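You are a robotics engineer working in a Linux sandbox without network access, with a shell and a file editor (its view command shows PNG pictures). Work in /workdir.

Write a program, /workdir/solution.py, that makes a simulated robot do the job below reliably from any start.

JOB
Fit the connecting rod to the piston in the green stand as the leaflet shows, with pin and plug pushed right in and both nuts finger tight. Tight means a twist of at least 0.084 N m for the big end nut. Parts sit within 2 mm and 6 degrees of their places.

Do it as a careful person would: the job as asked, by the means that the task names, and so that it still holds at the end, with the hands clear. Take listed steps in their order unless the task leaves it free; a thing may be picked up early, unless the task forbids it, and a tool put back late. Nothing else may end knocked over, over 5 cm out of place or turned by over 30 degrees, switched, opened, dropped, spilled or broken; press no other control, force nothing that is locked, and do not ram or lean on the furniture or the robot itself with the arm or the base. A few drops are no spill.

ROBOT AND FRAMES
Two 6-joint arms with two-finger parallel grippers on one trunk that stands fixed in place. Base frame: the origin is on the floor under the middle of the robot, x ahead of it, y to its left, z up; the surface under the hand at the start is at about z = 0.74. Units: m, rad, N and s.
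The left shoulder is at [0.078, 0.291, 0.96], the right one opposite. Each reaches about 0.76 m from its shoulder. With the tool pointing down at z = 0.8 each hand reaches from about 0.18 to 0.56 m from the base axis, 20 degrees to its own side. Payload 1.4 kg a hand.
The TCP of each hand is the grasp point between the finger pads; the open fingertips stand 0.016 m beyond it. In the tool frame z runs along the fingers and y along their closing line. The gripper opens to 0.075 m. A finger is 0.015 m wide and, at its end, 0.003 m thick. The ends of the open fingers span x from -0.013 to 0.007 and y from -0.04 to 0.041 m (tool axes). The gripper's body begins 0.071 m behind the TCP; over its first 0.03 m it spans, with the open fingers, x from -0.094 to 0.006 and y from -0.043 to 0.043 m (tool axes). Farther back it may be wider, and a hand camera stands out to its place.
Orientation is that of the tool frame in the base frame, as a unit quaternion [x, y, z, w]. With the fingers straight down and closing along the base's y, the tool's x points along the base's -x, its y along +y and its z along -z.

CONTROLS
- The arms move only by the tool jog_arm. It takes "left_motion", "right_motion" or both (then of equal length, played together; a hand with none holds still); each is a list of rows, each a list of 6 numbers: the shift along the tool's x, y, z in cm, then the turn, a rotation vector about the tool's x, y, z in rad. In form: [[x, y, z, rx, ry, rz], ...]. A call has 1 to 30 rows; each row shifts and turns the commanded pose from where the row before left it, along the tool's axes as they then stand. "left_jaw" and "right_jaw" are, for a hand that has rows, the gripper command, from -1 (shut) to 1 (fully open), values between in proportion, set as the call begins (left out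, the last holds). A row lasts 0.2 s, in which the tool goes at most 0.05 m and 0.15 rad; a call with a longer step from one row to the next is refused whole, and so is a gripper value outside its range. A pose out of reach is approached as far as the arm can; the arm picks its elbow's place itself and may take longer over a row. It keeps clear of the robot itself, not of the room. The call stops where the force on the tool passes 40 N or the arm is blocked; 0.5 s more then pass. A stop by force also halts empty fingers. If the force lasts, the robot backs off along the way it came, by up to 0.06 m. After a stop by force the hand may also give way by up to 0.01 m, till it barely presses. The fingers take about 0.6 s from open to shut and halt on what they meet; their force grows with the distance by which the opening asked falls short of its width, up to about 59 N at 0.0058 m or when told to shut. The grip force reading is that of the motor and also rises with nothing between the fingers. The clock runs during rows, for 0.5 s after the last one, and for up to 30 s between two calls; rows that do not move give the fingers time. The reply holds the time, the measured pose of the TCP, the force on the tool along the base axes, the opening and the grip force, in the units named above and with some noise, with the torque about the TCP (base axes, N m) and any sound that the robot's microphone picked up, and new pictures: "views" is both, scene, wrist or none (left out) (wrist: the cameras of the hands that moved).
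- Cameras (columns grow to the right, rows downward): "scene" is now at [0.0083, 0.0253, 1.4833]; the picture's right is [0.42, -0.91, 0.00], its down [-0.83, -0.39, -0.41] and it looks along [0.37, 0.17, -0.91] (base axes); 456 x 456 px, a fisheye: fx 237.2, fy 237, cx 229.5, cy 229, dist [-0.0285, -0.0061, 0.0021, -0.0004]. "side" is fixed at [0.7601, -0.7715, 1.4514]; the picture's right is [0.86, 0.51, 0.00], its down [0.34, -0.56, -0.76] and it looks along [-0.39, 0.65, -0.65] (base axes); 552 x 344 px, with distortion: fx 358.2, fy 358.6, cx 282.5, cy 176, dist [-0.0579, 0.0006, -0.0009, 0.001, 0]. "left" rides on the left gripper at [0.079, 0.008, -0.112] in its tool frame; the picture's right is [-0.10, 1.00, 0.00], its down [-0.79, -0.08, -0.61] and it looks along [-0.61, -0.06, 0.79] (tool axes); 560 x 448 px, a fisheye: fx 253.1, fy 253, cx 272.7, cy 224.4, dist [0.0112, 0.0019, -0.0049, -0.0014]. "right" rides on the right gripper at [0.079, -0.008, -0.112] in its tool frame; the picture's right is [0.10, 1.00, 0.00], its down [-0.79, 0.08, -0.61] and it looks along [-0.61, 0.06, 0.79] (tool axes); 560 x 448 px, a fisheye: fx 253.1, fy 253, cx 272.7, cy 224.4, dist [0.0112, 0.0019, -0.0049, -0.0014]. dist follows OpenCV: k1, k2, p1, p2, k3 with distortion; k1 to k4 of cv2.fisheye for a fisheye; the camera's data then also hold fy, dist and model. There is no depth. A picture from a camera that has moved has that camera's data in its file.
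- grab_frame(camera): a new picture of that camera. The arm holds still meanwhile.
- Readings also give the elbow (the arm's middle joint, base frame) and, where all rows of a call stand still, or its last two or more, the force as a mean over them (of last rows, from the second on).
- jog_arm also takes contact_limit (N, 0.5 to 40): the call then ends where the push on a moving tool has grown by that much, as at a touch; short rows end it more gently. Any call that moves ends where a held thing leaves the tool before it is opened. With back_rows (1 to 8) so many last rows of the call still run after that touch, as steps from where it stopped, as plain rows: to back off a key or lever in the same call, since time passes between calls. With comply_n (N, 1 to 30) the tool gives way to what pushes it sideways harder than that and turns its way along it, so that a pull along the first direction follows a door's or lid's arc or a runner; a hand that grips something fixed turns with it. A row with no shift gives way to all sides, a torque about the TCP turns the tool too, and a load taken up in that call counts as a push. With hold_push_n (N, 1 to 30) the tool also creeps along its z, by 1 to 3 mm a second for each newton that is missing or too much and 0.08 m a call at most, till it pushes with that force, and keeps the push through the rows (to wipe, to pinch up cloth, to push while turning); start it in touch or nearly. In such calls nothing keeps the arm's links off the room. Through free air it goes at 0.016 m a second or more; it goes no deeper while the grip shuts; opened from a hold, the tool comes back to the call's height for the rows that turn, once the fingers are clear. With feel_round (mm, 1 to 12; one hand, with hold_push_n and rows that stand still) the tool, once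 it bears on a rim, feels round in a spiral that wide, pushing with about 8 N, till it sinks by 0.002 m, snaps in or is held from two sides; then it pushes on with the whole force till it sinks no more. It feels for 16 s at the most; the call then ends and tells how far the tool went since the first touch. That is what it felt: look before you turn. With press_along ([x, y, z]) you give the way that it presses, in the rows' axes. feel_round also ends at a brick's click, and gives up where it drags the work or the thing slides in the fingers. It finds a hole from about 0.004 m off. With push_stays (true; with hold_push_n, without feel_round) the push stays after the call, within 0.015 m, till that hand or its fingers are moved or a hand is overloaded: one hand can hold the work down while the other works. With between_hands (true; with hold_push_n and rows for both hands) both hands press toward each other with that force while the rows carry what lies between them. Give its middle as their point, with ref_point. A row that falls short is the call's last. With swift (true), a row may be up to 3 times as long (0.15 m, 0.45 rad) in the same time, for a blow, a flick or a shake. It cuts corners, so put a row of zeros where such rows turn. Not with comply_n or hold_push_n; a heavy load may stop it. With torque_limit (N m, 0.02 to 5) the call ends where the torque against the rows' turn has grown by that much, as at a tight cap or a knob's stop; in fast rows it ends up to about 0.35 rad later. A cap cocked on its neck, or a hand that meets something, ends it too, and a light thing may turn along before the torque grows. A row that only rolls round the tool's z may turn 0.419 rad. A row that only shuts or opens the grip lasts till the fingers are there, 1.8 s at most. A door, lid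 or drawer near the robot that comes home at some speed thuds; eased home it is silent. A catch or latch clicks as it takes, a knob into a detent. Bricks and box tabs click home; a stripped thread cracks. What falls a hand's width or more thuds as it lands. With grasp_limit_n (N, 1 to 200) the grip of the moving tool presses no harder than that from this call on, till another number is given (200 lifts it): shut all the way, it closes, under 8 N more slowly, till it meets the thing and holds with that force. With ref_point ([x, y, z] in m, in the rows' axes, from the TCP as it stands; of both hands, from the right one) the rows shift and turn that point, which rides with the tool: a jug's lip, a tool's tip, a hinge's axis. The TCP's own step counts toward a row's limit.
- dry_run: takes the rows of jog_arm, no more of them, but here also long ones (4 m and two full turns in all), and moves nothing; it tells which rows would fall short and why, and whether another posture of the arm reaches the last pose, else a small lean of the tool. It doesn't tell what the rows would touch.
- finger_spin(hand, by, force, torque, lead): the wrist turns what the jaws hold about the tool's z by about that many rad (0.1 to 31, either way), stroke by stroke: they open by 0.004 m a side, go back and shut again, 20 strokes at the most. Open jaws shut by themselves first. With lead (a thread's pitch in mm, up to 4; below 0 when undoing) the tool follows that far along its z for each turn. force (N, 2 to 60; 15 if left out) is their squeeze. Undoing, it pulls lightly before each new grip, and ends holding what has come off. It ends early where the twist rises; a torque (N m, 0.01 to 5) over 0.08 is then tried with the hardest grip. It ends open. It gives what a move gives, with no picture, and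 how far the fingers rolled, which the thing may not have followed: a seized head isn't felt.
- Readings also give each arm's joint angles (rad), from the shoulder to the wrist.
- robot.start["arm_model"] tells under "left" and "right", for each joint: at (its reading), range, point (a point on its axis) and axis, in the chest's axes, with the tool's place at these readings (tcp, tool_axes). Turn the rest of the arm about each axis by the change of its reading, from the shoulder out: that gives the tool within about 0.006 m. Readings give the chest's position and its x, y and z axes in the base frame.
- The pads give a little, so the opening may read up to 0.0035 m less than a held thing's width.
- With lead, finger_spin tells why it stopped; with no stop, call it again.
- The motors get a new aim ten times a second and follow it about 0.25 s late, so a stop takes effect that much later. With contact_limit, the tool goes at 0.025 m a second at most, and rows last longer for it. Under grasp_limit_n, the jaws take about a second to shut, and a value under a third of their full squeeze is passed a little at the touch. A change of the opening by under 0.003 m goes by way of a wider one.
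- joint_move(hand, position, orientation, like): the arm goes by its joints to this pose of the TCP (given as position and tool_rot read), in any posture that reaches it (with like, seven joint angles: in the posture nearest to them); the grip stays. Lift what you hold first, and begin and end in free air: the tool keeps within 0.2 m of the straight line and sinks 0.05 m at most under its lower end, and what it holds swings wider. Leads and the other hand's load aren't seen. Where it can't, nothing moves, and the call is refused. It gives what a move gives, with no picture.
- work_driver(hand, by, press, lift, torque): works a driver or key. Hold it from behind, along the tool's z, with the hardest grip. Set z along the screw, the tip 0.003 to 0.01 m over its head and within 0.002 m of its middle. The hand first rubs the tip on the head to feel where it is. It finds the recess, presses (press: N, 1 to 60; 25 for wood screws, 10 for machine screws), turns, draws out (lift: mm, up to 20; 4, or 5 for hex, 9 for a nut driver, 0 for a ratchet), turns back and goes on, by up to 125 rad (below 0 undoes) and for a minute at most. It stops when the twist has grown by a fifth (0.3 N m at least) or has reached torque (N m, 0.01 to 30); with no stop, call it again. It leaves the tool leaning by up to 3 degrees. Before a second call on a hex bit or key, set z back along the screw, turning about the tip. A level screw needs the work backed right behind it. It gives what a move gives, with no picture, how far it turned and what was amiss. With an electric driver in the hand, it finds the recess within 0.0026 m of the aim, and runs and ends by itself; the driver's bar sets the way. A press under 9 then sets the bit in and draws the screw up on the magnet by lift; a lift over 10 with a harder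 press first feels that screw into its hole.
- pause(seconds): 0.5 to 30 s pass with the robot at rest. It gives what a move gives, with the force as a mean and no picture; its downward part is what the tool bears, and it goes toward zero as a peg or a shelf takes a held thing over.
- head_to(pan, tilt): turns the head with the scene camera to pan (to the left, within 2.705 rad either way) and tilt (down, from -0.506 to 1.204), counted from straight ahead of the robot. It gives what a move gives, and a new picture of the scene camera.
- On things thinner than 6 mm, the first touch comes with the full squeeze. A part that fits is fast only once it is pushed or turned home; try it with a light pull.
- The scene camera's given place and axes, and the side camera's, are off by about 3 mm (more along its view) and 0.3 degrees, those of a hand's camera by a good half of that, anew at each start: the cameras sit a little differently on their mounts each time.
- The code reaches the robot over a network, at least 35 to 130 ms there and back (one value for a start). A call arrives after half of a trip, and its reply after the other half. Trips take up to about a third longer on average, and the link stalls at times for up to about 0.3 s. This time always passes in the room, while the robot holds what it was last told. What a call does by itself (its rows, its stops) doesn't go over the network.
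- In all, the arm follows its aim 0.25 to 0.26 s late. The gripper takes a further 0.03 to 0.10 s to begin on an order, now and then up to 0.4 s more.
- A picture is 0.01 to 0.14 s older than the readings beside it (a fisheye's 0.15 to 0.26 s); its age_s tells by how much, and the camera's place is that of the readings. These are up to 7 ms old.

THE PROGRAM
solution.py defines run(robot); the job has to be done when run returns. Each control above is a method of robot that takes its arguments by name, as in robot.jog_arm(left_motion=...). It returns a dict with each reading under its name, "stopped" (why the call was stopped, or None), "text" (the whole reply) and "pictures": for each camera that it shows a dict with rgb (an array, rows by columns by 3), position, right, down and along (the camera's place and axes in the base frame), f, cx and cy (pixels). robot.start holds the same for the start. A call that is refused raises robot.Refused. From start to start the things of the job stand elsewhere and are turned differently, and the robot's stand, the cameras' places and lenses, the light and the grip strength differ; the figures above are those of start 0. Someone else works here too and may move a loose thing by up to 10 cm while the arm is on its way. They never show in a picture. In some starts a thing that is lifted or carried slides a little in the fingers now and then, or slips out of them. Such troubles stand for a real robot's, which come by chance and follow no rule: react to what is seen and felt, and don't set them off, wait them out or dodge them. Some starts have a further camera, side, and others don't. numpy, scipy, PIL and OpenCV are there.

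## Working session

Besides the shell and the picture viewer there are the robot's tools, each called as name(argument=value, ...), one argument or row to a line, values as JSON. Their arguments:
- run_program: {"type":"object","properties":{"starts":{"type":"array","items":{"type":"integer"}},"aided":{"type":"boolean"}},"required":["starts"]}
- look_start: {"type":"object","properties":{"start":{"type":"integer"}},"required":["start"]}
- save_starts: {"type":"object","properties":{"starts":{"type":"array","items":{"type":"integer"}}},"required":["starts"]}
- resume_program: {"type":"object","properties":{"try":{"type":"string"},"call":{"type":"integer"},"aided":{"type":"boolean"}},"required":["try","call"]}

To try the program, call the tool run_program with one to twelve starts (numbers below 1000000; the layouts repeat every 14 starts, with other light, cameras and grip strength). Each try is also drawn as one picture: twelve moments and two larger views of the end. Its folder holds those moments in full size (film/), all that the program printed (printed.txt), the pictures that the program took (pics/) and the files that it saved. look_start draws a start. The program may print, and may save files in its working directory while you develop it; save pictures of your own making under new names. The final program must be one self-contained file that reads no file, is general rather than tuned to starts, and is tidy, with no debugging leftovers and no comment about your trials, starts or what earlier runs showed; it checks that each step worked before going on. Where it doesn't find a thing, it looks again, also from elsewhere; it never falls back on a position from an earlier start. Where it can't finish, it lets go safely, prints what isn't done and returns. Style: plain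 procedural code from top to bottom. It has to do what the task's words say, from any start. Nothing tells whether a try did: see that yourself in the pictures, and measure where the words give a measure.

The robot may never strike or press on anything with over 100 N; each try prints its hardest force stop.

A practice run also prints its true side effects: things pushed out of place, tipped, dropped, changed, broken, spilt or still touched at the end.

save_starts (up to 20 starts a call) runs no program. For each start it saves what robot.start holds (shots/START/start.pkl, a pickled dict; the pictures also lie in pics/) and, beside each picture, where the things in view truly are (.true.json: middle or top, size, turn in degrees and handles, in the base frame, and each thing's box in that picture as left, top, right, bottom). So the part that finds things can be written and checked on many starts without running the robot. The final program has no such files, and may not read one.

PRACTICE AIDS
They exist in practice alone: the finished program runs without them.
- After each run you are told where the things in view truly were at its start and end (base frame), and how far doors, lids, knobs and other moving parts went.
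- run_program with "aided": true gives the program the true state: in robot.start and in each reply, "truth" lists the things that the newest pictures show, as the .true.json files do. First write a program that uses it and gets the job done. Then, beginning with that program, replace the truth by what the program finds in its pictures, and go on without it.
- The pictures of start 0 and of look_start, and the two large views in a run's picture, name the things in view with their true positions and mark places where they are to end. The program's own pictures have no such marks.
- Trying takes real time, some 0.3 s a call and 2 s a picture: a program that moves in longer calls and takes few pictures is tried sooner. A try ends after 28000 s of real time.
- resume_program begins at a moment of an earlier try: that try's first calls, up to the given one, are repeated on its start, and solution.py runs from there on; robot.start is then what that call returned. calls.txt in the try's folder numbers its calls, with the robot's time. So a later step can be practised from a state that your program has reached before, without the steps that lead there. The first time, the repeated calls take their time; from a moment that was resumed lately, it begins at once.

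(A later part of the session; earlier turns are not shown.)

```bash
cd /workdir; cat src/50_arm.py src/55_belief.py src/60_motion.py
```

```text
# ---------------------------------------------------------------- the arms' geometry

# What an arm's joint angles may be off by, as usual value and spread: per joint a part that wanders as it turns,
# an offset, a scale and an offset that shows only in its play; then a nudge of the hand and one of the whole arm.
ERROR_MEAN = np.r_[np.zeros(13), 2, 2.5, np.zeros(21)] * 1e-3
ERROR_SPREAD = np.r_[0.5, 0.4, 0.6, 1, 1, 1, 20, 20, 20, 35, 35, 45, [2] * 6, [0.7] * 6,
                     [1.5] * 3, [4] * 3, [7] * 3, [20] * 3] * 1e-3

# Per joint: N m for each rad that the motor trails its command, rad of flex for each N m, rad of play, rad by which
# it comes to rest to either side of its aim, and rad by which it sinks during a long move.
STIFFNESS = np.array([80, 80, 80, 10, 10, 10])
FLEX = np.array([1.3, 0.9, 0.5, 4, 3, 2]) * 1e-3
PLAY = np.array([2.4, 2.4, 2.4, 3, 2.8, 1.6]) * 1e-3
JITTER = np.array([4, 3, 5, 4, 3, 4]) * 1e-3
SAG = np.array([0, 3, 3, 0, 0, 0]) * 1e-3
MOTORS = [0, 1, 3, 4, 5, 6]
WEIGHT = dict(rod=3.0, cap=1.4)


def make_arm(start, hand):
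    """Link lengths and joint limits, with the joints counted alike on both arms."""
    model = start["arm_model"][hand]
    point = np.array(model["point"])[MOTORS] + start["chest position"]
    axis = np.array(model["axis"])[MOTORS]
    tool = pose(square(np.array(model["tool_axes"]).T), np.add(model["tcp"], start["chest position"]))
    wrist = point[4] + axis[4] * ((point[5] - point[4]) @ axis[4])
    arm = dict(hand=hand, base=np.r_[point[0, :2], point[1, 2]], wrist=apply(inv(tool), wrist),
               links=[norm((point[1] - point[0])[:2]), norm(point[2] - point[1]), norm(point[3] - point[2]),
                      norm(wrist - point[3])], limits=np.zeros((6, 2)))
    q = ideal_joints(arm, tool)[0]
    sense = np.sign((skeleton(arm, q)[2] * axis).sum(1))
    room = np.array(model["range"])[MOTORS] - np.array(model["at"])[MOTORS, None]
    arm["limits"] = np.sort(q[:, None] + sense[:, None] * room, axis=1)
    arm["limits"][2, 0] = 0.2
    arm.update(q=q, sense=sense, zeros=[], error=ERROR_MEAN.copy(), friction=np.zeros((2, 6)), holds=None,
               command=read_pose(start, hand))
    return arm


def skeleton(arm, q):
    """Tool poses as read, joint places and joint axes, for joint angles of any leading shape."""
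    q = np.asarray(q)[..., None]
    out = np.cos(q[..., 0, :]) * EX + np.sin(q[..., 0, :]) * EY
    side = np.cross(EZ, out)
    places = [arm["base"] + 0 * out, arm["base"] + arm["links"][0] * out]
    for i in (1, 2, 3):
        pitch = q[..., 1:i + 1, :].sum(-2)
        link = np.sin(pitch) * out + np.cos(pitch) * EZ
        places.append(places[-1] + arm["links"][i] * link)
    under = np.cross(side, link)
    z = np.cos(q[..., 4, :]) * link - np.sin(q[..., 4, :]) * side
    x = np.cos(q[..., 5, :]) * under + np.sin(q[..., 5, :]) * np.cross(z, under)
    R = np.stack([x, np.cross(z, x), z], -1)
    return (pose(R, places[-1] - R @ arm["wrist"]), np.stack(places + places[-1:], -2),
            np.stack([EZ + 0 * out, side, side, side, under, z], -2))


def ideal_joints(arm, T):
    """Joint angles for tool poses as read, and the angle to spare at the nearest limit (below 0: out of reach)."""
    inset, upper, fore, last = arm["links"]
    wrist = T[..., :3, 3] + T[..., :3, :3] @ arm["wrist"] - arm["base"]
    out = unit(wrist * [1, 1, 0])
    side = np.cross(EZ, out)
    x, z = T[..., :3, 0], T[..., :3, 2]
    swing = np.arcsin(np.clip(-(z * side).sum(-1), -1, 1))
    pitch = np.pi - np.arctan2((z * out).sum(-1), -z[..., 2])
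    under = np.cos(pitch)[..., None] * out - np.sin(pitch)[..., None] * EZ
    roll = np.arctan2((x * np.cross(z, under)).sum(-1), (x * under).sum(-1))
    r = norm(wrist[..., :2]) - inset - last * np.sin(pitch)
    h = wrist[..., 2] - last * np.cos(pitch)
    stretch = (r * r + h * h - upper ** 2 - fore ** 2) / (2 * upper * fore)
    elbow = np.arccos(np.clip(stretch, -1, 1))
    lift = np.arctan2(r, h) - np.arctan2(fore * np.sin(elbow), upper + fore * np.cos(elbow))
    q = np.stack([np.arctan2(out[..., 1], out[..., 0]), lift, elbow, pitch - lift - elbow, swing, roll], -1)
    return q, np.minimum(q - arm["limits"][:, 0], arm["limits"][:, 1] - q).min(-1)


def statics(arm, q):
    """The tool's pose as read, how each joint nudges it, and the torque of the arm's weight on each joint."""
    T, places, axes = skeleton(arm, q)
    rates = np.concatenate([np.cross(axes, T[..., None, :3, 3] - places), axes], -1).swapaxes(-1, -2)
    grip = T[..., None, :3, :] @ [-0.04, 0, -0.08, 1]
    centres = np.concatenate([(places[..., :5, :] + places[..., 1:, :]) / 2, grip], -2)
    borne = np.triu(np.ones((6, 6))) * [0, 14.7, 9.8, 4.4, 3.4, 5.9]
    moment = borne @ centres - borne.sum(1)[:, None] * places
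    return T, rates, (np.cross(moment, -EZ) * axes).sum(-1)


def error_rates(arm, q):
    """The ideal tool pose, and how each of the arm's errors nudges the true one away from it."""
    T, rates, _ = statics(arm, q)
    factors = [np.ones(6), np.ones(6), q - [0, 0.8, 1.2, 0.5, 0, 0], arm["slack"]]
    return T, np.concatenate([*(rates * f[..., None, :] for f in factors), both(T[..., :3, :3]),
                              carried(T[..., :3, 3] - arm["base"])], -1)


def tool_at(arm, q=None):
    """The true pose of the tool, now or at other joint angles."""
    T, rates = error_rates(arm, arm["q"] if q is None else q)
    return nudge(T, rates @ arm["error"])


def joints_for(arm, T):
    """The joint angles at which the tool truly has these poses, and the angle to spare."""
    q, spare = ideal_joints(arm, T)
    for _ in range(3):
        q, spare = ideal_joints(arm, nudge(T, -error_rates(arm, q)[1] @ arm["error"]))
    return q, spare


def windup(arm, q, lag):
    """How far motors that trail their commands by a lag run ahead of their joints, and how slack their gears are."""
    torque = STIFFNESS * lag - 1.3 * statics(arm, q)[2]
    taken = np.tanh(torque / 0.2)
    return FLEX * torque + PLAY * taken, 1 - taken ** 2


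def command_for(arm, q, way, torque=0.0):
    """The tool pose to command for joint angles, allowing for the friction of each joint's way, load and torque."""
    _, rates, weight = statics(arm, q)
    band = np.array([5, 6, 10, 10, 9.5, 10.5]) + np.array([0, 1.8, 0.9, 6.4, 10, 0]) * np.abs(weight)
    band = band + np.where(way > 0, *arm["friction"])
    torque = torque + WEIGHT.get(arm["holds"], 0) * rates[..., 2, :]
    lag = (band * way + [0, -1.5, -2.5, 0, 0, 0]) * 1e-3 + (torque + 0.12 * np.abs(torque) * way) / STIFFNESS
    return skeleton(arm, np.clip(q + lag + windup(arm, q, lag)[0], *(arm["limits"] + [0.01, -0.01]).T))[0]


# ---------------------------------------------------------------- what is known, and how well
# One covariance covers the errors of both arms and a nudge of every thing. The stand sets the frame.

THINGS = ("stand", "piston", "rod", "pin", "plug", "shell", "cap", "nut 1", "nut 2", "block")


class Unfinished(Exception):
    """A step did not work."""


class Slipped(Unfinished):
    """A thing fell out of the fingers."""


def slot(name):
    """Where an arm or a thing sits in the covariance."""
    n = len(ERROR_MEAN)
    if name in HANDS:
        return slice(n * HANDS.index(name), n * HANDS.index(name) + n)
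    return slice(2 * n + 6 * THINGS.index(name), 2 * n + 6 * THINGS.index(name) + 6)


def kind(name):
    return name.split()[0]


def read_pose(reply, hand):
    return pose(Rotation.from_quat(reply[hand + "_tool_rot"]).as_matrix(), reply[hand + "_position"])


def wander(job, arm, kept):
    """Of each joint's wandering error, keep this share and let the rest be unknown again."""
    at = slot(arm["hand"]).start + np.arange(6)
    arm["error"][:6] *= kept
    job["cov"][at] *= kept[:, None]
    job["cov"][:, at] *= kept
    job["cov"][at, at] += (1 - kept ** 2) * ERROR_SPREAD[:6] ** 2


def motor_angles(arm, reply):
    """The motors' angles from their own readings and from the tool's, which are rounded in different ways."""
    by_tool = ideal_joints(arm, read_pose(reply, arm["hand"]))[0]
    direct = arm["sense"] * np.array(reply[arm["hand"] + "_joint angles"])[MOTORS]
    if not arm["zeros"] or np.abs(by_tool - arm["q"]).max() > 0.05:
        arm["zeros"].append(by_tool - direct)
    rates = statics(arm, by_tool)[1] * np.repeat([4, 0.6], 3)[:, None]
    return by_tool + np.linalg.solve(rates.T @ rates + np.eye(6), direct + np.mean(arm["zeros"], 0) - by_tool)


def take_readings(job, reply):
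    for hand in HANDS:
        arm = job[hand]
        arm["read"], arm["gap"] = read_pose(reply, hand), reply[hand + "_finger_gap"] / MM
        motors = motor_angles(arm, reply)
        arm["lag"] = ideal_joints(arm, arm["command"])[0] - motors
        ahead, arm["slack"] = windup(arm, motors, arm["lag"])
        turned = motors - ahead - arm["q"]
        turned[0] *= np.clip((turned[0] / 0.004) ** 2, 0.25, 1)  # the first joint rests in its play and reads unsteadily
        wander(job, arm, np.exp(-np.abs(turned) / 0.15))
        arm["q"] = arm["q"] + turned


def make_job(robot):
    variance = np.r_[ERROR_SPREAD, ERROR_SPREAD, np.zeros(6 * len(THINGS))] ** 2
    trunk = (pose(p=robot.start["chest position"]), ((-200, -450, -185), (178, 450, -95)))
    job = dict(robot=robot, cov=np.diag(variance), at={}, furniture=[trunk], fitted=[], fallen=[], tried=[], bringer={},
               random=np.random.default_rng(0))
    for hand in HANDS:
        job[hand] = make_arm(robot.start, hand)
        job[hand]["mount"] = inv(read_pose(robot.start, hand)) @ stated_pose(robot.start["pictures"][hand])
    take_readings(job, robot.start)
    return job


def holder(job, name):
    return next((job[hand] for hand in HANDS if job[hand]["holds"] == name), None)


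def where(job, name):
    arm = holder(job, name)
    return tool_at(arm) @ arm["grip"] if arm else job["at"][name]


def believe(job, name, T, covariance):
    """Start afresh with a thing that no hand holds."""
    job["at"][name] = T
    job["cov"][slot(name)] = job["cov"][:, slot(name)] = 0
    job["cov"][slot(name), slot(name)] = covariance


def others(job, *names):
    """The meshes of the known things, apart from these."""
    return [placed(MESH[kind(other)], where(job, other)) for other in job["at"] if other not in names]


def look(job, arm):
    """A new picture from a hand's camera."""
    picture = job["robot"].grab_frame(camera=arm["hand"])["pictures"][arm["hand"]]
    view = make_view(picture, tool_at(arm) @ arm["mount"])
    view["arm"] = arm
    return aimed(job, view)


def aimed(job, view):
    """The view with its camera and the hands in it where they are now believed to be."""
    view["T"] = tool_at(view["arm"]) @ view["arm"]["mount"]
    view["masks"] = [placed(hand_mesh(job[hand]["gap"] + more), tool_at(job[hand]) @ shift(x, 0, 1))
                     for hand in HANDS for more, x in ((-2, -1), (2, 1))]
    return view


def clearest(view, name, T):
    """The view to fit a thing in. On the bench the plug's highlights outdo its outline, so its colour alone is kept."""
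    if name != "plug" or T[2, 3] > BENCH + 0.013:
        return view
    warm = np.log((view["image"][..., 0] + 6) / (view["image"][..., 2] + 6))
    copper = 90 * np.clip(warm - np.percentile(warm, 25), 0.12, 0.7) + 100
    return dict(view, image=np.dstack([copper] * 3), only=COPPER, edges=[])


def sight(job, view, name, least=0.5):
    """Fit a resting thing in a hand's picture and, if it matches, learn from that about it and the arm."""
    arm, guess, solid = aimed(job, view)["arm"], job["at"][name], MESH[kind(name)]
    view, (T, rates) = clearest(view, name, guess), error_rates(arm, arm["q"])
    carry = carried(guess[:3, 3] - T[:3, 3])
    H = np.zeros((6, len(job["cov"])))
    H[:, slot(name)], H[:, slot(arm["hand"])] = np.eye(6), -carry @ rates
    depth = np.r_[guess[:3, 3] - view["T"][:3, 3], 0, 0, 0] * (0 if name == "stand" else 0.01)
    before = H @ job["cov"] @ H.T + spread(0.2, 0.06, carry) + np.outer(depth, depth)
    found, information, score = search(view, solid, guess, before, others(job, name))
    if score < 0.62:
        begin = search(view, solid, guess, before + spread(2.5, 0.3, carry), others(job, name))[0]
        again = fit([view], solid, guess, before, others(job, name), (2.5, 2, 2), begin)
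        found, information, score = max((found, information, score), again, key=lambda f: f[2])
    if score >= least:
        after = np.linalg.inv(np.linalg.inv(before) + information)
        gain = job["cov"] @ H.T @ np.linalg.inv(before)
        step = gain @ between(guess, found)
        job["cov"] -= gain @ (before - after) @ gain.T
        for hand in HANDS:
            job[hand]["error"] += step[slot(hand)]
        for other in job["at"]:
            job["at"][other] = nudge(job["at"][other], step[slot(other)])
    return score >= least


def sight_held(job, view, covariance):
    """Fit the held thing in its own hand's picture; the covariance is in the thing's axes.

    Where it matches less well than before, it may have slid in the fingers and is sought more widely."""
    arm = aimed(job, view)["arm"]
    name, tool = arm["holds"], tool_at(arm)
    guess, solid, known = where(job, name), MESH[kind(name)], others(job, name)
    axes = both(guess[:3, :3])
    found, _, score = search(view, solid, guess, axes @ covariance @ axes.T, known)
    if score < arm["match"] - 0.15:
        slide = spread([4, 0.3, 4], [1, 9, 1], carried(guess[:3, 3] - apply(tool, TIP)) @ both(tool[:3, :3]))
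        guesses = nudge(guess, job["random"].multivariate_normal(np.zeros(6), slide, 14))
        slid, better = best_fit(view, solid, guesses, slide / 4, [], job["random"], 4)
        log('slid?', score, better, between(guess, slid) * 1e3)
        if better > score + 0.1:
            found, score = slid, better
    if score >= 0.4:
        arm["grip"], arm["match"] = inv(tool) @ found, score
    return score >= 0.4


# ---------------------------------------------------------------- keeping clear

# Balls (x, y, z, radius) that fill a hand's camera, its bracket, the motor and the fingers' rail, in the tool's frame.
BODY_BALLS = np.array([(84, 0, -119, 21)] + [(x, 0, -116, 8) for x in (0, 20, 40, 60)]
                      + [(-44, 0, z, 34) for z in (-100, -130, -160)]
                      + [(x, y, -78, 16) for x in (-82, -57, -32, -6) for y in (-32, 0, 32)]) * MM


def finger_balls(gap):
    rows = ((12, 1.8, -7), (4, 2, -13), (-5, 2.5, -20), (-15, 3, -27), (-29, 6, -36), (-44, 9, -46), (-60, 11, -76))
    return np.array([(x, side * (gap / 2 + r), z, r) for z, r, back in rows for side in (1, -1)
                     for x in np.linspace(back + r, 7 - r, 2 + -back // 18)]) * MM


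def box_balls(name):
    """Balls that fill a thing's boxes, in its own frame."""
    balls = []
    for low, high in np.array(BOXES[kind(name)], float):
        r = (high - low).min() / 2
        rows = [np.linspace(a + r, b - r, int(np.ceil((b - a) / r / 1.2 - 0.7))) for a, b in zip(low, high)]
        balls += [(*centre, r) for centre in itertools.product(*rows)]
    return np.array(balls) * MM


def load_balls(arm, gap):
    """The balls of a hand together with what it holds."""
    balls = np.vstack([BODY_BALLS, finger_balls(gap)])
    if not arm["holds"]:
        return balls
    held = box_balls(arm["holds"])
    return np.vstack([balls, np.c_[apply(arm["grip"], held[:, :3]), held[:, 3]]])


def arm_balls(arm, q, balls):
    """Centres and radii of the hand's balls, of balls along the links, and of the motor that juts from the wrist."""
    T, (_, places, axes) = tool_at(arm, q), skeleton(arm, q)
    hand = np.einsum("...ij,nj->...ni", T[..., :3, :3], balls[:, :3]) + T[..., None, :3, 3]
    share = np.linspace(0.2, 1, 5)[:, None]
    links = [places[..., [i], :] * (1 - share) + places[..., [i + 1], :] * share for i in (1, 2)]
    motor = places[..., [4], :] - axes[..., [4], :] * np.array([[0], [0.04], [0.075]])
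    return np.concatenate([hand, *links, motor], -2), np.r_[balls[:, 3], [0.05] * 10, [0.04] * 3]


def box_room(job, centres, radii, ignore):
    """How far balls keep from the furniture and the things that no hand holds."""
    boxes = job["furniture"] + [(T, box) for name, T in job["at"].items() for box in BOXES[kind(name)]
                                if name not in ignore and not holder(job, name)]
    room = np.ones(centres.shape[:-2])
    for T, (low, high) in boxes:
        outside = np.abs(apply(inv(T), centres) - np.add(low, high) / 2 * MM) - np.subtract(high, low) / 2 * MM
        room = np.minimum(room, (norm(np.maximum(outside, 0)) + np.minimum(outside.max(-1), 0) - radii).min(-1))
    return room


def clearance(job, arm, q, balls, ignore=(), other=None):
    """How far the arm keeps from the bench, the things on it and perhaps the other arm, at joint readings."""
    centres, radii = arm_balls(arm, q, balls)
    room = np.minimum((centres[..., 2] - BENCH - radii).min(-1) + ("bench" in ignore),
                      box_room(job, centres, radii, ignore))
    for centre, radius in zip(*arm_balls(other, other["q"], BODY_BALLS)) if other else ():
        room = np.minimum(room, (norm(centres - centre) - radii - radius - 0.03).min(-1))
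    return room


def other_arm(job, arm):
    return job[HANDS[1 - HANDS.index(arm["hand"])]]


def joint_line(a, b, step):
    return np.linspace(a, b, int(np.abs((b - a) * [1.4, 1.4, 1, 1, 1, 0.8]).max() / step) + 2)[1:]


def free_path(job, arm, goal, balls, first):
    """Joint rows to the goal that keep a margin, or as much of it as the two ends allow.

    The first attempt is straight; later ones rise and stray more and more."""
    start, random, other = arm["q"], job["random"], other_arm(job, arm)
    ends = clearance(job, arm, np.array([start, goal]), balls, (), other)
    for margin, attempt in itertools.product((0.025, 0.008), range(first, 150)):
        rise, stray = min(0.015 * attempt, 0.2) * random.uniform(0.3, 1, 2), min(0.006 * attempt, 0.35)
        bases = [[(start + goal) / 2], [start, goal], [start], [goal]][attempt % 4] if attempt else []
        vias = [np.clip(q + up * np.array([0, -3.2, 1.6, 1, 0, 0]) + random.normal(0, stray, 6),
                        *(arm["limits"] + [0.1, -0.1]).T) for q, up in zip(bases, rise)]
        legs = list(itertools.pairwise([start, *vias, goal]))
        fine = np.vstack([joint_line(a, b, 0.04) for a, b in legs])
        tips = skeleton(arm, np.vstack([start, fine]))[0][:, :3, 3]
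        gone = np.cumsum(norm(np.diff(tips, axis=0)))
        need = np.minimum(ends[0] + 10 * margin * gone, ends[1] + 10 * margin * (gone[-1] - gone)) - 0.004
        near_trunk = norm(tips[:, :2]).min() < 0.24
        if not near_trunk and (clearance(job, arm, fine, balls, (), other) >= np.minimum(need, margin)).all():
            return np.vstack([joint_line(a, b, 0.11) for a, b in legs])
    raise Unfinished("no free way for the %s arm" % arm["hand"])


# ---------------------------------------------------------------- moving

def anchor(job, arm, T):
    """Command a pose outright; rows only add to the commanded pose, which so drifts from what it is thought to be."""
    arm["command"] = T
    take_readings(job, job["robot"].joint_move(hand=arm["hand"], position=T[:3, 3].tolist(),
                                               orientation=Rotation.from_matrix(T[:3, :3]).as_quat().tolist()))


def send(job, arm, commands, gap=None, wait=0, rest=0, **options):
    """Play commanded tool poses, with still rows before and after them. False if the arm was stopped."""
    hand, rows = arm["hand"], [[0.0] * 6] * wait
    for goal in commands:
        step = between(arm["command"], goal)
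        n = int(max(norm(step[:3]) / 0.048, norm(step[3:]) / 0.145)) + 1
        for i in range(n):
            R = nudge(arm["command"], step * i / n)[:3, :3]
            rows.append(np.r_[100 * step[:3] @ R / n, step[3:] @ R / n].tolist())
        arm["command"] = goal
    rows += [[0.0] * 6] * rest
    if gap is not None:
        options[hand + "_jaw"] = float(np.clip(gap / 37.5 - 1, -1, 1))
    for first in range(0, len(rows), 30):
        reply = job["robot"].jog_arm(**{hand + "_motion": rows[first:first + 30]}, **options)
        take_readings(job, reply)
        slipped = arm["holds"] and (arm["gap"] < 6 or "left the tool" in str(reply["stopped"]))
        if slipped or reply["stopped"] or "out of reach" in reply["text"]:
            anchor(job, arm, arm["read"])
            if slipped:
                raise Slipped("the %s slipped out of the fingers" % arm["holds"])
            return False
    return True


def ways_along(arm, rows):
    """For each row of joint angles, the way in which each joint has last turned."""
    ways, way, last = [], np.zeros(6), arm["q"]
    for q in rows:
        way, last = np.clip(way + (q - last) / 0.002, -1, 1), q
        ways.append(way)
    return np.array(ways)


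def run_joints(job, arm, rows, down=0.0, **options):
    """Take the joints through these angles, bearing down with so many N, and bring them to rest."""
    ways = ways_along(arm, rows)
    rows, ways = np.vstack([rows, [rows[-1]] * 3]) - SAG, np.vstack([ways, [ways[-1]] * 2, np.zeros(6)])
    torque = -down * statics(arm, rows)[1][:, 2]
    torque[-1] = 0
    return send(job, arm, command_for(arm, rows, ways, torque), **options)


def follow(job, arm, poses, **options):
    """Take the tool through these true poses."""
    rows, spare = joints_for(arm, np.array(poses))
    if spare.min() < -0.12:
        raise Unfinished("the %s arm does not reach" % arm["hand"])
    return run_joints(job, arm, rows, **options)


def line(A, B, mm):
    """Poses from A to B, about so many mm apart."""
    step = between(A, B)
    n = int(max(norm(step[:3]), 0.1 * norm(step[3:])) / (mm * MM)) + 1
    return [nudge(A, step * (i + 1) / n) for i in range(n)]


def travel(job, arm, T, gap=None, exact=False):
    """Go to a true pose by a free way; exact if fine work is to follow."""
    goal, spare = joints_for(arm, T)
    if spare < -0.05:
        raise Unfinished("the %s arm does not reach" % arm["hand"])
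    for first in (0, 5, 13):
        rows = np.vstack([arm["q"], free_path(job, arm, goal, load_balls(arm, gap or arm["gap"]), first)])
        eased = goal + np.outer([0.45, 0.15, 0.04, 0], rows[-2] - goal)
        wait = 3 if gap and gap < arm["gap"] - 3 and len(rows) < 8 else 0
        if run_joints(job, arm, np.vstack([rows[1:-1], eased]), gap=gap, wait=wait):
            return anchor(job, arm, arm["command"]) if exact else None
    raise Unfinished("the %s arm was stopped on its way" % arm["hand"])


def step_joints(job, arm, steps, more=0.0, rest=1, **options):
    """Turn some joints by small angles; the others are left to their friction, which holds them still."""
    way = np.sign(steps)
    return send(job, arm, command_for(arm, arm["q"] + steps + more * way, way), rest=rest, **options)


def relax(job, arm, **options):
    """Let the arm stay where it is without pushing."""
    step_joints(job, arm, np.zeros((1, 6)), **options)


def point_rates(arm, point):
    """How each joint nudges the tool, told about a point of the tool's frame."""
    return carried(tool_at(arm)[:3, :3] @ point) @ statics(arm, arm["q"])[1]


def best_step(rates, error):
    """The turn of the few joints that best takes away a weighted error; each joint that turns adds its jitter."""
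    steps = []
    for joints in (list(c) for n in (1, 2, 3) for c in itertools.combinations(range(5), n)):
        steps.append(np.zeros(6))
        steps[-1][joints] = np.linalg.solve((rates.T @ rates + 400 * np.eye(6))[joints][:, joints], (error @ rates)[joints])
    return min(steps, key=lambda s: norm(error - rates @ s) ** 2 + ((rates * JITTER * (s != 0)) ** 2).sum() / 4 + 400 * s @ s)


def trim(job, arm, point, target, way=-EZ, along=1.2, across=1.0):
    """Bring a point of the tool to a target, to within so many mm along and across a way.

    On the way it learns the joints' friction, unless it fails, since then it may have been in touch."""
    weights = (np.eye(3) / across + np.outer(way, way) * (1 / along - 1 / across)) / MM
    friction = arm["friction"]
    for _ in range(9):
        error = weights @ (target - apply(tool_at(arm), point))
        if norm(error) < 1:
            return True
        step, q = np.clip(best_step(weights @ point_rates(arm, point)[:3], error), -0.05, 0.05), arm["q"]
        if not step_joints(job, arm, step[None]):
            break
        lacking = (step - (arm["q"] - q)) * np.sign(step)
        more = np.clip(600 * lacking, np.where(lacking > 0.6 * np.abs(step), 2.5, -4), 4)
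        arm["friction"] = np.clip(arm["friction"] + more * np.array([step > 0, step < 0]), -10, 16)
    arm["friction"] = friction
    return False


def lower(job, arm, point, mm):
    """Lower a point of the tool by the shoulder alone, which adds no sideways jitter."""
    step = np.eye(6)[1] * -mm * MM / point_rates(arm, point)[2, 1]
    step_joints(job, arm, np.linspace(0, 1, int(abs(mm) / 2.5) + 2)[1:, None] * step)


def bear(job, arm, poses, point, loads, **options):
    """Go through true poses while bearing with a load (force and torque, base axes) at a point of the tool."""
    torque = np.array(loads) @ point_rates(arm, point)
    q = joints_for(arm, np.array(poses))[0]
    return send(job, arm, command_for(arm, q, np.tanh((q - arm["q"] + torque / STIFFNESS) / 0.01), torque), **options)


def set_gap(job, arm, gap, **options):
    """Open or shut the fingers with the arm at rest."""
    relax(job, arm, gap=gap, rest=5, **options)


def rest_pose(arm):
    side = 1 if arm["hand"] == "left" else -1
    return tool_at(arm, np.array([0.95 * side, 0.05, 1.5, 1.35, 0, 0]))


def park(job, arm):
    if norm(between(tool_at(arm), rest_pose(arm))[:3]) > 0.03:
        travel(job, arm, rest_pose(arm))
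```

```bash
cd /workdir; cat src/70_find.py src/80_pick.py
```

```text
# ---------------------------------------------------------------- finding things

RACK = dict(pin=shift(0, 49.3, 17.7), plug=shift(1.3, 4.2, 17.7))


def on_bench(mm, degrees):
    """Covariance of a thing that rests on something level."""
    return spread([mm, mm, 0.3], [0.3, 0.3, degrees])


def scene_view(job, pan):
    for hand in HANDS:
        park(job, job[hand])
    job["robot"].head_to(pan=float(pan), tilt=0.9)
    picture = job["robot"].grab_frame(camera="scene")["pictures"]["scene"]
    return make_view(picture, stated_pose(picture))


def bearing(point, origin=np.zeros(3)):
    return np.arctan2(point[1] - origin[1], point[0] - origin[0])


def find_stand(job):
    solid = join(MESH["stand"], MESH["piston"])
    for pan in (0, -0.5, 0.5, -1, 1):
        view = scene_view(job, pan)
        area = (turn(EZ * pan) @ shift(520, 0, BENCH / MM), (0.27, 0.5))
        guesses = [T for _, T in spot(view, "stand", [], area, RESTS["stand"])[:3]]
        T, score = best_fit(view, solid, guesses, spread([12, 12, 0.01], [0.01, 0.01, 6]), [], job["random"], 12)
        if score > 0.55:
            T = T if T[:2, 0] @ T[:2, 3] > 0 else T @ turn(EZ * np.pi)
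            believe(job, "stand", T, spread(0, 0))
            believe(job, "piston", T, spread([0.4, 0.4, 0.1], [0.1, 0.1, 2]))
            job["furniture"].append((T, ((290, -1500, 0), (400, 1500, 600))))  # the wall behind the bench
            return
    raise Unfinished("the green stand was not found")


def find_leaflet(job):
    """The leaflet stands close to the work, so the arms must know where."""
    stand = job["at"]["stand"]
    for aside in (-0.1, 0.2, -0.4):
        view = scene_view(job, bearing(stand[:3, 3]) + aside)
        facing = [(pose(stand[:3, :3]) @ turn(-EZ * 30 * DEG), 70)]
        guesses = [T for _, T in spot(view, "leaflet", others(job), (stand @ shift(600), (0.5, 1.0)), facing)]
        T, score = best_fit(view, MESH["leaflet"], guesses, spread([25, 25, 0.01], [0.01, 0.01, 6]),
                            others(job), job["random"], 40)
        if score > 0.5:
            job["leaflet"] = placed(MESH["leaflet"], T)
            job["furniture"] += [(T @ LEAFLET_LEAN, ((-3, -215, 0), (20, 215, 305))),
                                 (T, ((0, -215, 0), (195, 215, 8)))]
            return
    raise Unfinished("the leaflet was not found")


def work_area(job):
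    return job["at"]["stand"] @ shift(-70), (0.29, 0.5)


def rests(job, name):
    """The ways in which a thing may be resting."""
    return RESTS[kind(name)] if name in job["fallen"] else RESTS[kind(name)][:1]


def survey(job, names):
    """Look over the bench with the head's camera and note where these loose things lie now."""
    stand = job["at"]["stand"]
    view = scene_view(job, bearing(stand[:3, 3]) + job["random"].uniform(-0.15, 0.15))
    known = [job["leaflet"]] + [placed(MESH[kind(n)], T) for n, T in job["at"].items() if n not in names]
    for name in sorted(names, key=lambda n: ["block", "rod", "shell", "cap", "pin", "plug", "nut"].index(kind(n))):
        sort = kind(name)
        found = [T for score, T in spot(view, sort, known, work_area(job), rests(job, name)) if score > SPOTTED[sort]]
        same = [T for T in found if name in job["at"] and norm(middle(name, T) - middle(name, job["at"][name])) < 0.014]
        if found and not same:
            believe(job, name, fit([view], MESH[sort], found[0], on_bench(6, 8), known, (3, 2, 2))[0], on_bench(5, 15))
        log('survey', name, len(found), len(same), job['at'][name][:3, 3] * 1e3 if name in job['at'] else None)
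        if name in job["at"]:
            known.append(placed(MESH[sort], job["at"][name]))
        known += [placed(MESH[sort], T) for T in same[:1]]


def middle(name, T):
    edges = MESH[kind(name)]["edge"]
    return apply(T, (edges.min((0, 1)) + edges.max((0, 1))) / 2)


def viewpoint(job, arm, point, direction, distance, name=None, margin=0.025):
    """A free tool pose whose camera sees a point from about this direction and distance, and how far off that is."""
    random, n = job["random"], 1500
    R = tool_axes((bearing(point, arm["base"]) + random.uniform(-1.5, 1.5, n))[:, None],
                  random.uniform(-0.3, 1.3, (n, 1)), random.normal(0, 0.25, (n, 1)))
    sight_line = R @ rot(-EY * 18 * DEG) @ EZ
    away = distance * np.exp(np.abs(random.normal(0, 0.3, n)))
    eye = point - sight_line * away[:, None]
    T = pose(R, eye - R @ arm["mount"][:3, 3])
    q, spare = joints_for(arm, T)
    cost = norm(sight_line - unit(direction)) + 1.5 * np.log(away / distance) + 0.1 * norm(q[:, 4:])
    best = [i for i in np.argsort(cost) if spare[i] > 0.1][:200]
    hiding = join(job["leaflet"], placed(join(MESH["stand"], MESH["piston"]), job["at"]["stand"]))
    for i, room in zip(best, clearance(job, arm, q[best], load_balls(arm, 75))):
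        if room > margin and (name == "stand" or not hidden(eye[i], point + 0.004 * np.eye(3), hiding).any()):
            return T[i], cost[i]
    return None, np.inf


def calibrate(job, arm):
    """Learn where the camera sits from the fingers in its picture, and the arm's errors from views of the stand."""
    views = []
    for gap in (40, 75):
        set_gap(job, arm, gap)
        views.append((dict(look(job, arm), T=arm["mount"], masks=[], only=BLACK), arm["gap"]))
    doubt = spread([1.5, 1.5, 3], 0.17, carried(-arm["mount"][:3, 3]) @ both(arm["mount"][:3, :3]))
    for view, gap in views:
        fingers, _, score = fit([view], hand_mesh(gap), np.eye(4), doubt, reaches=(10, 7, 5, 3, 2, 2))
        log('mount', gap, fingers[:3, 3] * 1e3, score)
    arm["mount"] = inv(fingers) @ arm["mount"]
    stand, seen = job["at"]["stand"], 0
    centre = apply(stand, [0, 0, 0.075])
    for aside, down, distance in ((0, 45, 0.28), (25, 30, 0.22), (-30, 50, 0.22), (-25, 15, 0.21), (30, 55, 0.2),
                                  (35, 15, 0.2), (0, 65, 0.22), (0, 20, 0.19)):
        heading = (bearing(centre, arm["base"]) + bearing(stand[:3, 0])) / 2 + aside * DEG
        T, _ = viewpoint(job, arm, centre, rot(EZ * heading) @ rot(EY * down * DEG) @ EX, distance, "stand",
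                         0.025 if seen else 0.05)
        if T is not None:
            travel(job, arm, T)
            seen += sight(job, look(job, arm), "stand")
    arm["ready"] = seen >= 4


def lowest(name, T):
    return apply(T, MESH[kind(name)]["edge"])[..., 2].min()


def resting_fit(job, view, name, area, rest, support=None):
    """The best pose of a thing that rests in this way in an area of the bench or of a support, and its score."""
    sort, solid = kind(name), MESH[kind(name)]
    known, slack = others(job, name, support) + [job["leaflet"]], spread([3, 3, 1.5], [0.01, 0.01, 8])
    spotted = [T for score, T in spot(view, sort, known, area, [rest])[:2] if score > 0.2]
    if not spotted:
        return None, 0
    shade, view = paint_maps(view, sort, known, area)[0], clearest(view, name, spotted[0])

    def turned(yaws):
        return [turn(EZ * yaw * DEG, middle(name, T)) @ T for T in spotted for yaw in yaws]

    guesses = turned((0, -20, 20, 45, 70, 90, 110, 135) if sort in ("shell", "nut") else [0])
    guesses += [spotted[0] @ shift(y=y) for y in (-28, -14, 14, 28) if sort == "block"]  # the pin hides one end of it
    T, score = best_fit(view, solid, guesses, slack, known, job["random"], 3, shade)
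    if score < 0.65:
        guesses = [T] + [search(view, solid, guess, 4 * slack, known)[0] for guess in turned((-6, 0, 6))[:3]]
        T, score = best_fit(view, solid, guesses, slack, known, job["random"], 5, shade)
    if 0.3 < score < 0.6 and name in job["fallen"] and sort not in ("plug", "nut"):
        leaning, better = best_fit(view, solid, [T], spread(2, 9), known, job["random"], 20, shade)
        T, score = (leaning, better - 0.1) if better > score + 0.15 else (T, score)
    return pose(T[:3, :3], on_level(view, project(view, T[:3, 3]), T[2, 3] + area[0][2, 3] - lowest(name, T))), score


def recognise(job, view, name, reach):
    """Find a loose thing anew in a hand's picture, within a reach of where it was believed to be."""
    sort, fallen = kind(name), name in job["fallen"]
    areas = {None: (pose(p=[*middle(name, job["at"][name])[:2], BENCH]), (reach, reach))}
    if fallen and name != "block" and norm((job["at"].get("block", shift()) - job["at"][name])[:2, 3]) < reach + 0.05:
        sight(job, view, "block")
        areas["block"] = (job["at"]["block"] @ shift(z=9), (0.027, 0.071))
    T, score = max((resting_fit(job, view, name, area, rest, support) for support, area in areas.items()
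                    for rest in rests(job, name)), key=lambda found: found[1])
    log('recognise', name, len(areas), score)
    least = 0.3 if sort == "pin" else 0.45  # the pin mirrors the bench, so its outline is faint
    if score < least:
        return False
    if sort in ("block", "pin") and T[:3, 0] @ job["at"]["stand"][:3, 0] < 0:
        T = T @ HALF_TURN
    rocking = dict(shell=[3, 0, 0], plug=[0, 8, 0]).get(sort, 0)
    believe(job, name, T, on_bench(2, 3) + spread(0, rocking, both(T[:3, :3])) + fallen * spread(0.7, 1))
    return sight(job, view, name, least - 0.05)


def close_view(job, point, distance, slant=0):
    """A picture of a point on the bench from above, or from one of several slants. None if no hand gets there."""
    direction = -EZ + 0.7 * bool(slant) * rot(EZ * 2.1 * slant) @ EX
    choices = [(*viewpoint(job, arm, point, direction, distance), arm) for arm in ready_arms(job)]
    T, _, arm = min(choices, key=lambda choice: choice[1], default=(None, None, None))
    if T is None:
        return None
    travel(job, use(job, arm), T, gap=75)
    return look(job, arm)


def ready_arms(job):
    return [job[hand] for hand in HANDS if job[hand]["ready"]]


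def use(job, arm):
    """Clear the other arm out of this one's way."""
    park(job, other_arm(job, arm))
    return arm


def racked(job, name):
    """Whether a part is taken to lie in its rails on the block."""
    return name in RACK and name not in job["fitted"] and (name not in job["at"] or job["at"][name][2, 3] > BENCH + 0.014)


def loose(job):
    """The things that lie free on the bench itself."""
    return [name for name in THINGS[2:] if name not in job["fitted"] and not racked(job, name)]


def lose(job, name, point):
    """Note that a thing may lie any way up; it is first looked for below a point."""
    job["fallen"].append(name)
    believe(job, name, pose(p=[*point[:2], BENCH]) @ RESTS[kind(name)][0][0], on_bench(5, 15))


def seek(job, name, slant=0):
    """Look for a thing about where it is believed to be, first widely if it has fallen. Returns the view of it."""
    for reach in [0.16] * (name in job["fallen"]) + [0.16 if name in ("rod", "block") else 0.07]:
        distance = 0.14 + 0.45 * reach + 0.02 * slant
        view = name in job["at"] and close_view(job, middle(name, job["at"][name]), distance, slant)
        if not (view and recognise(job, view, name, reach)):
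            return None
    return view


def find_on_block(job, name):
    for slant in range(2):
        view = seek(job, "block", slant) or locate(job, "block")
        for part in RACK:
            if racked(job, part):
                T = job["at"]["block"] @ RACK[part]
                believe(job, part, T, spread([3.5, 1.5, 0.5], [0.5, 0.5, 1], both(T[:3, :3])) * 4 ** slant)
        if sight(job, view, name):
            return view
    return lose(job, name, job["at"][name][:3, 3])


def locate(job, name):
    """Find a loose thing exactly: where it is believed to be, where the head sees it, or anywhere on the bench."""
    view = racked(job, name) and find_on_block(job, name)
    for slant in range(3):
        view = view or seek(job, name, slant)
        if view:
            return view
        survey(job, loose(job))
    spots = apply(job["at"]["stand"], list(itertools.product((-0.24, -0.08, 0.1), np.linspace(-0.4, 0.4, 6), [0])))
    last = job["at"].get(name, job["at"]["stand"])[:3, 3]
    for point in spots[np.argsort(norm(spots - last))]:
        lose(job, name, point)
        view = seek(job, name)
        if view:
            return view
    del job["at"][name]
    raise Unfinished("the %s was not found" % name)


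# ---------------------------------------------------------------- picking things up

SEAT = {"rod": shift(z=BORE_Z), "pin": shift(z=BORE_Z), "plug": shift(-19.3, 0, BORE_Z), "shell": shift(z=JOINT_Z),
        "cap": shift(z=JOINT_Z), "nut 1": shift(0, STUD_Y, CAP_TOP), "nut 2": shift(0, -STUD_Y, CAP_TOP)}
STANDOFF = dict(rod=shift(-40, 0, 47), pin=shift(-66), plug=shift(-42), shell=shift(z=72), cap=shift(z=60),
                nut=shift(z=34))

# How each thing is held for fitting: the fingertips' place in its frame, the width between them, the leans allowed.
FITTING_GRASP = dict(rod=((2.2, 0, 48), 17, (70, 66, 73)), pin=((-11, 0, -1.5), 15.8, (45, 48, 42)),
                     plug=((-9.7, 0, -1.2), 16.3, (45, 48, 42)), shell=((-9.8, 0, -4), 40, (46, 50, 42, 38)),
                     cap=((3, 0, 8.5), 66, (45, 50, 40, 35)), nut=((4.5, 0, 8), 13, (48, 51, 44, 40, 35)))

# Where each thing can be pinched just to move it: a point in its frame, the closing line, the width, and a cost.
PINCHES = dict(rod=[((0, 0, 62), EY, 18, 0), ((0, 0, 62), EX, 10, 0)] + [((0, y, 118.15), EZ, 55.7, 1) for y in (-27, 27)],
               cap=[((0, 0, 11), EY, 66, 0), ((0, 0, 15), EX, 25, 0)], pin=[((0, 0, 0), EX, 41, 0.3)] + [((0, 0, 0), rot(EX * a * DEG) @ EY, 16, 0) for a in range(0, 180, 30)],
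               shell=[((-10, 0, -4), EY, 40, 0.3), ((10, 0, -4), EY, 40, 0.3), ((0, 0, -14), EX, 25, 0)],
               plug=[((-6.5, 0, 0), rot(EX * a * DEG) @ EY, 16, 0) for a in range(0, 180, 15)],
               nut=[((0, 0, 6.3), line, 14, 0) for line in [EZ] + [rot(EZ * a * DEG) @ EY for a in range(0, 180, 10)]])


def grasp_pose(tip, lean):
    """A tool pose that heads along x, from the fingertips' place (mm) and the lean (degrees)."""
    R = tool_axes(0, lean * DEG)
    return pose(R, np.array(tip) * MM - R @ TIP)


def likenesses(name):
    """The turns after which a thing is the same as before, or becomes so when it is gripped."""
    if kind(name) == "nut":
        return [turn(EZ * yaw * DEG) for yaw in range(0, 360, 15) if yaw % 60 != 30]
    return [shift()] if name == "plug" else [shift(), HALF_TURN]


def seat(job, name, arm=None):
    """Where a part belongs, going by the part that carries it. A nut faces the arm that brings it."""
    carrier = "stand" if name == "rod" else "piston" if name in ("pin", "plug") else "rod"
    T = job["at"][carrier] @ inv(SEAT.get(carrier, shift())) @ SEAT[name]
    arm = arm or holder(job, name)
    if kind(name) == "nut" and arm:
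        return T @ turn(EZ * (bearing(T[:3, 3], arm["base"]) - bearing(T[:3, 0])))
    return T


def fitting_grasps(job, name):
    """The grasps in which a thing can be fitted. 'tool' is the tool's pose in the frame of a likeness of it."""
    tip, width, leans = FITTING_GRASP[kind(name)]
    grasps = []
    for arm, (rank, lean) in itertools.product(ready_arms(job), enumerate(leans)):
        G = grasp_pose(tip, lean)
        q, spare = joints_for(arm, seat(job, name, arm) @ np.array([STANDOFF[kind(name)] @ G, G]))
        if spare.min() > 0.08 and clearance(job, arm, q, BODY_BALLS, [name]).min() > 0.003:
            cost = 0.15 * rank + 0.1 / spare.min()
            grasps += [dict(arm=arm, like=S, tool=G, width=width, cost=cost + 0.3 * abs(np.sin(3 * bearing(S[:3, 0]))))
                       for S in likenesses(name)]
    return grasps


def pinch_grasps(job, name, leans, tilts):
    """Grasps that are good enough to move a resting thing, for pairs of a lean and a tilt to the side."""
    T, grasps = job["at"][name], []
    floor = lowest(name, T) + 3.5 * MM
    for (point, closing, width, cost), back in itertools.product(PINCHES[kind(name)], (-1, 1)):
        centre, slope = apply(T, np.array(point) * MM), T[2, :3] @ closing
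        if abs(slope) < 0.35 and centre[2] > middle(name, T)[2] - 8 * MM:
            tilt = tilts * 14 / width - back * slope
            R = rot(EZ * (bearing(T[:3, :3] @ closing) + back * np.pi / 2)) @ rot(EX * tilt[:, None]) @ tool_axes(0, leans[:, None])
            tips = centre + 3 * MM * R[..., 2]
            bottom = tips[:, 2] - np.abs(R[:, 2]) @ [6.5, opening(width) / 2, 1.5] * MM
            tools = inv(T) @ pose(R, tips + np.maximum(floor - bottom, 0)[:, None] * EZ - R @ TIP)
            grasps += [dict(arm=arm, like=shift(), tool=G, width=width, cost=cost + more, end=T)
                       for arm in ready_arms(job) for G, more in zip(tools, 0.3 * np.abs(leans) + 6 * tilts ** 2)]
    return grasps


def tips_needed(name, T):
    """By how many quarter turns a resting thing has to be tipped before it can be taken for fitting."""
    up = T[2, :3]
    return round(dict(rod=1 - abs(up[0]), pin=abs(up[0]), plug=abs(up[0]), nut=1 - abs(up[2])).get(kind(name), 1 - up[2]))


def tipping_grasps(job, name):
    """Grasps in which a thing can be swung about the closing line, so that it falls on a better side when let go."""
    T, grasps = job["at"][name], []
    for lean in np.array([48, 40, -30, -38]) * DEG:
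        for plan in pinch_grasps(job, name, np.array([lean]), np.zeros(1)):
            tool = T @ plan["tool"]
            end = turn(tool[:3, 1] * np.sign(lean) * 78 * DEG, apply(tool, TIP)) @ T
            if tips_needed(name, end) < tips_needed(name, T):
                grasps.append(dict(plan, end=end))
    return grasps


def opening(width):
    return min(width + 16, 75)


def strain(job, name, arm, width, tools):
    """How awkward it is for an arm to grasp a thing at these tool poses and lift it; infinite where it cannot."""
    q, spare = joints_for(arm, np.array([tools, shift(z=25) @ tools]))
    cost, reached = np.full(len(tools), np.inf), spare.min(0) > 0.05
    q, spare = q[:, reached], spare.min(0)[reached]
    support = ["bench", "block"] if lowest(name, job["at"][name]) > BENCH + 0.005 else ["bench"]
    room = np.minimum(clearance(job, arm, q, BODY_BALLS, [name]) - 0.002,
                      clearance(job, arm, q, finger_balls(opening(width)), [name] + support)).min(0)
    cost[reached] = 0.1 * norm(q[0, :, 4:]) ** 2 + 0.08 / spare + np.where(room > -0.001, 0.005 / (room + 0.003), np.inf)
    return cost + sum(0.7 * (np.abs((tools - T) * [1, 1, 1, 30]).max((1, 2)) < 0.15) for T in job["tried"])


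def ranked(job, name, grasps):
    """Those of the grasps that can be made on the thing where it lies, the easiest first."""
    found = []
    for hand, width in sorted({(plan["arm"]["hand"], plan["width"]) for plan in grasps}):
        group = [plan for plan in grasps if plan["arm"] is job[hand] and plan["width"] == width]
        tools = job["at"][name] @ np.array([plan["like"] @ plan["tool"] for plan in group])
        found += [dict(plan, cost=plan["cost"] + more)
                  for plan, more in zip(group, strain(job, name, job[hand], width, tools)) if more < np.inf]
    return sorted(found, key=lambda plan: plan["cost"])


def handier_place(job, name, grasps, wanted):
    """One of the grasps, with a 'goal' for the tool that sets the thing down where a wanted grasp can be made."""
    T, random, n = job["at"][name], job["random"], 1200
    centre, balls = middle(name, T) * [1, 1, 0], box_balls(name)
    spots = apply(job["at"]["stand"], random.uniform([-0.28, -0.33, 0], [-0.05, 0.33, 0], (n, 3))) * [1, 1, 0]
    yaws = random.uniform(-np.pi, np.pi, n)
    moves = pose(rot(EZ * yaws[:, None]), spots) @ pose(p=-centre)
    room = box_room(job, (moves @ T @ pose(p=balls[:, None, :3]))[..., :3, 3].swapaxes(0, 1), balls[:, 3], [name])
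    free = (room > 0.025) & (spots[:, 0] > 0.3)
    moves, cost = moves[free], (norm(spots - centre) + 0.1 * np.abs(yaws))[free] + 0.01 / room[free]
    wanted = sorted(wanted, key=lambda plan: plan["cost"])[:14]
    if wanted:
        cost += 2 * np.min([plan["cost"] + strain(job, name, plan["arm"], plan["width"], moves @ T @ plan["like"] @ plan["tool"])
                            for plan in wanted], axis=0)
    choices = []
    for plan in grasps:
        if len(choices) < 12 and all(plan["arm"] is not other["arm"] or norm(between(plan["tool"], other["tool"])) > 0.35
                                     for other in choices):
            tool = plan["end"] @ plan["tool"]
            fingers = apply(tool, finger_balls(opening(plan["width"]))[:, :3])
            bottom = min(lowest(name, plan["end"]), fingers[:, 2].min() - 4 * MM)
            goals = moves @ pose(p=(BENCH + MM - bottom) * EZ) @ tool
            total = plan["cost"] + cost + strain(job, name, plan["arm"], plan["width"], goals)
            choices.append(dict(plan, goal=goals[total.argmin()], cost=total.min()))
    return min((plan for plan in choices if plan["cost"] < np.inf), key=lambda plan: plan["cost"], default=None)


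def plan_grasp(job, name):
    """A grasp for fitting a thing, or else one with a goal on the bench that brings such a grasp nearer."""
    tipped = tips_needed(name, job["at"][name])
    wanted = tipping_grasps(job, name) if tipped else fitting_grasps(job, name)
    direct = ranked(job, name, wanted)
    plan = None
    if not direct or direct[0]["cost"] > 2:
        n = 2400 // len(PINCHES[kind(name)])
        leans, tilts = job["random"].triangular(-20, 48, 56, n) * DEG, job["random"].triangular(-28, 0, 28, n) * DEG
        shifting = ranked(job, name, pinch_grasps(job, name, leans, tilts))
        if shifting and wanted and (not direct or direct[0]["cost"] > shifting[0]["cost"] + 1):
            plan = handier_place(job, name, shifting, wanted)
    if direct and not plan:
        plan = handier_place(job, name, direct, []) if tipped else direct[0]
    if not plan:
        raise Unfinished("no hand can take the %s from where it lies to its place" % name)
    log('plan', name, plan['arm']['hand'] + ' %.1f' % plan['cost'], plan.get('goal', [None])[0], direct and direct[0]['cost'])
    return plan


def grasp(job, name, plan):
    """Take a thing and lift it a little. False if it is no longer there or does not sit well in the fingers."""
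    arm, G, width, exact = use(job, plan["arm"]), plan["tool"], plan["width"], "goal" not in plan
    job["at"][name] = job["at"][name] @ plan["like"]
    T = job["at"][name] @ G
    job["tried"].append(T)
    overs = pose(p=np.outer([0.05, 0.03, 0, -0.02], T[:3, 2] * [1, 1, 0]) + np.outer([0.095, 0.085, 0.08, 0.07], EZ)) @ T
    for over in overs[strain(job, name, arm, width, overs) < np.inf][:exact and name not in ("rod", "cap")]:
        travel(job, arm, over, gap=opening(width))
        sight(job, look(job, arm), name)
    travel(job, arm, shift(z=25) @ job["at"][name] @ G, gap=opening(width), exact=True)
    if not sight(job, look(job, arm), name, 0.35 if name in job["fallen"] else 0.5):
        return False
    T = job["at"][name] @ G
    follow(job, arm, line(shift(z=25) @ T, T, 4))
    for back in range(4):
        aim = (TIP, apply(T @ shift(z=-back), TIP), T[:3, 2], *((0.8, 1.3) if exact and name != "rod" else (1.5, 1.5)))
        trim(job, arm, *aim)
        relax(job, arm)
        trim(job, arm, *aim)
        send(job, arm, [], gap=0, rest=5, grasp_limit_n=45 if name == "rod" else 30)
        log('  shut', arm['gap'], (apply(inv(T) @ tool_at(arm), TIP) - TIP) * 1e3)
        if not racked(job, name) or arm["gap"] < width + 0.5 or back == 3:
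            break
        set_gap(job, arm, opening(width))  # the fingers have met the rails that the part lies on
    missed = apply(inv(T) @ tool_at(arm), TIP) - TIP
    if not (width - 5 if exact else 7) < arm["gap"] < width + 3:
        set_gap(job, arm, opening(width))
        return rise(job, arm)
    arm.update(holds=name, grip=pose(p=-missed * [1, 0, 1]) @ inv(G), match=0.6)
    follow(job, arm, line(tool_at(arm), shift(z=30) @ T, 5), wait=2)
    log('grasp', name, arm['hand'], arm['gap'], between(inv(G), arm['grip']) * 1e3)
    return not exact or sight_held(job, look(job, arm), spread(1.5, [3, 5, 3])) or put_down(job, arm, T)


def rise(job, arm):
    follow(job, arm, line(tool_at(arm), shift(z=30) @ tool_at(arm), 8))


def release(job, arm):
    name = arm["holds"]
    T, arm["holds"] = where(job, name), None
    believe(job, name, T, spread(2, 3))
    relax(job, arm)
    set_gap(job, arm, opening(arm["gap"] - 2))


def put_down(job, arm, T):
    """Lower the tool to this pose, let go and rise again."""
    follow(job, arm, line(tool_at(arm), T, 4))
    lower(job, arm, TIP, np.clip((tool_at(arm) - T)[2, 3] / MM + 1, 0, 8))
    release(job, arm)
    rise(job, arm)


def pick(job, name):
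    """Take a thing with a grasp in which it can be fitted, after moving or tipping it if need be."""
    for _ in range(7):
        locate(job, name)
        plan = plan_grasp(job, name)
        if grasp(job, name, plan):
            if "goal" not in plan:
                return plan["arm"]
            travel(job, plan["arm"], shift(z=25) @ plan["goal"])
            put_down(job, plan["arm"], plan["goal"])
    raise Unfinished("the %s could not be picked up" % name)
```

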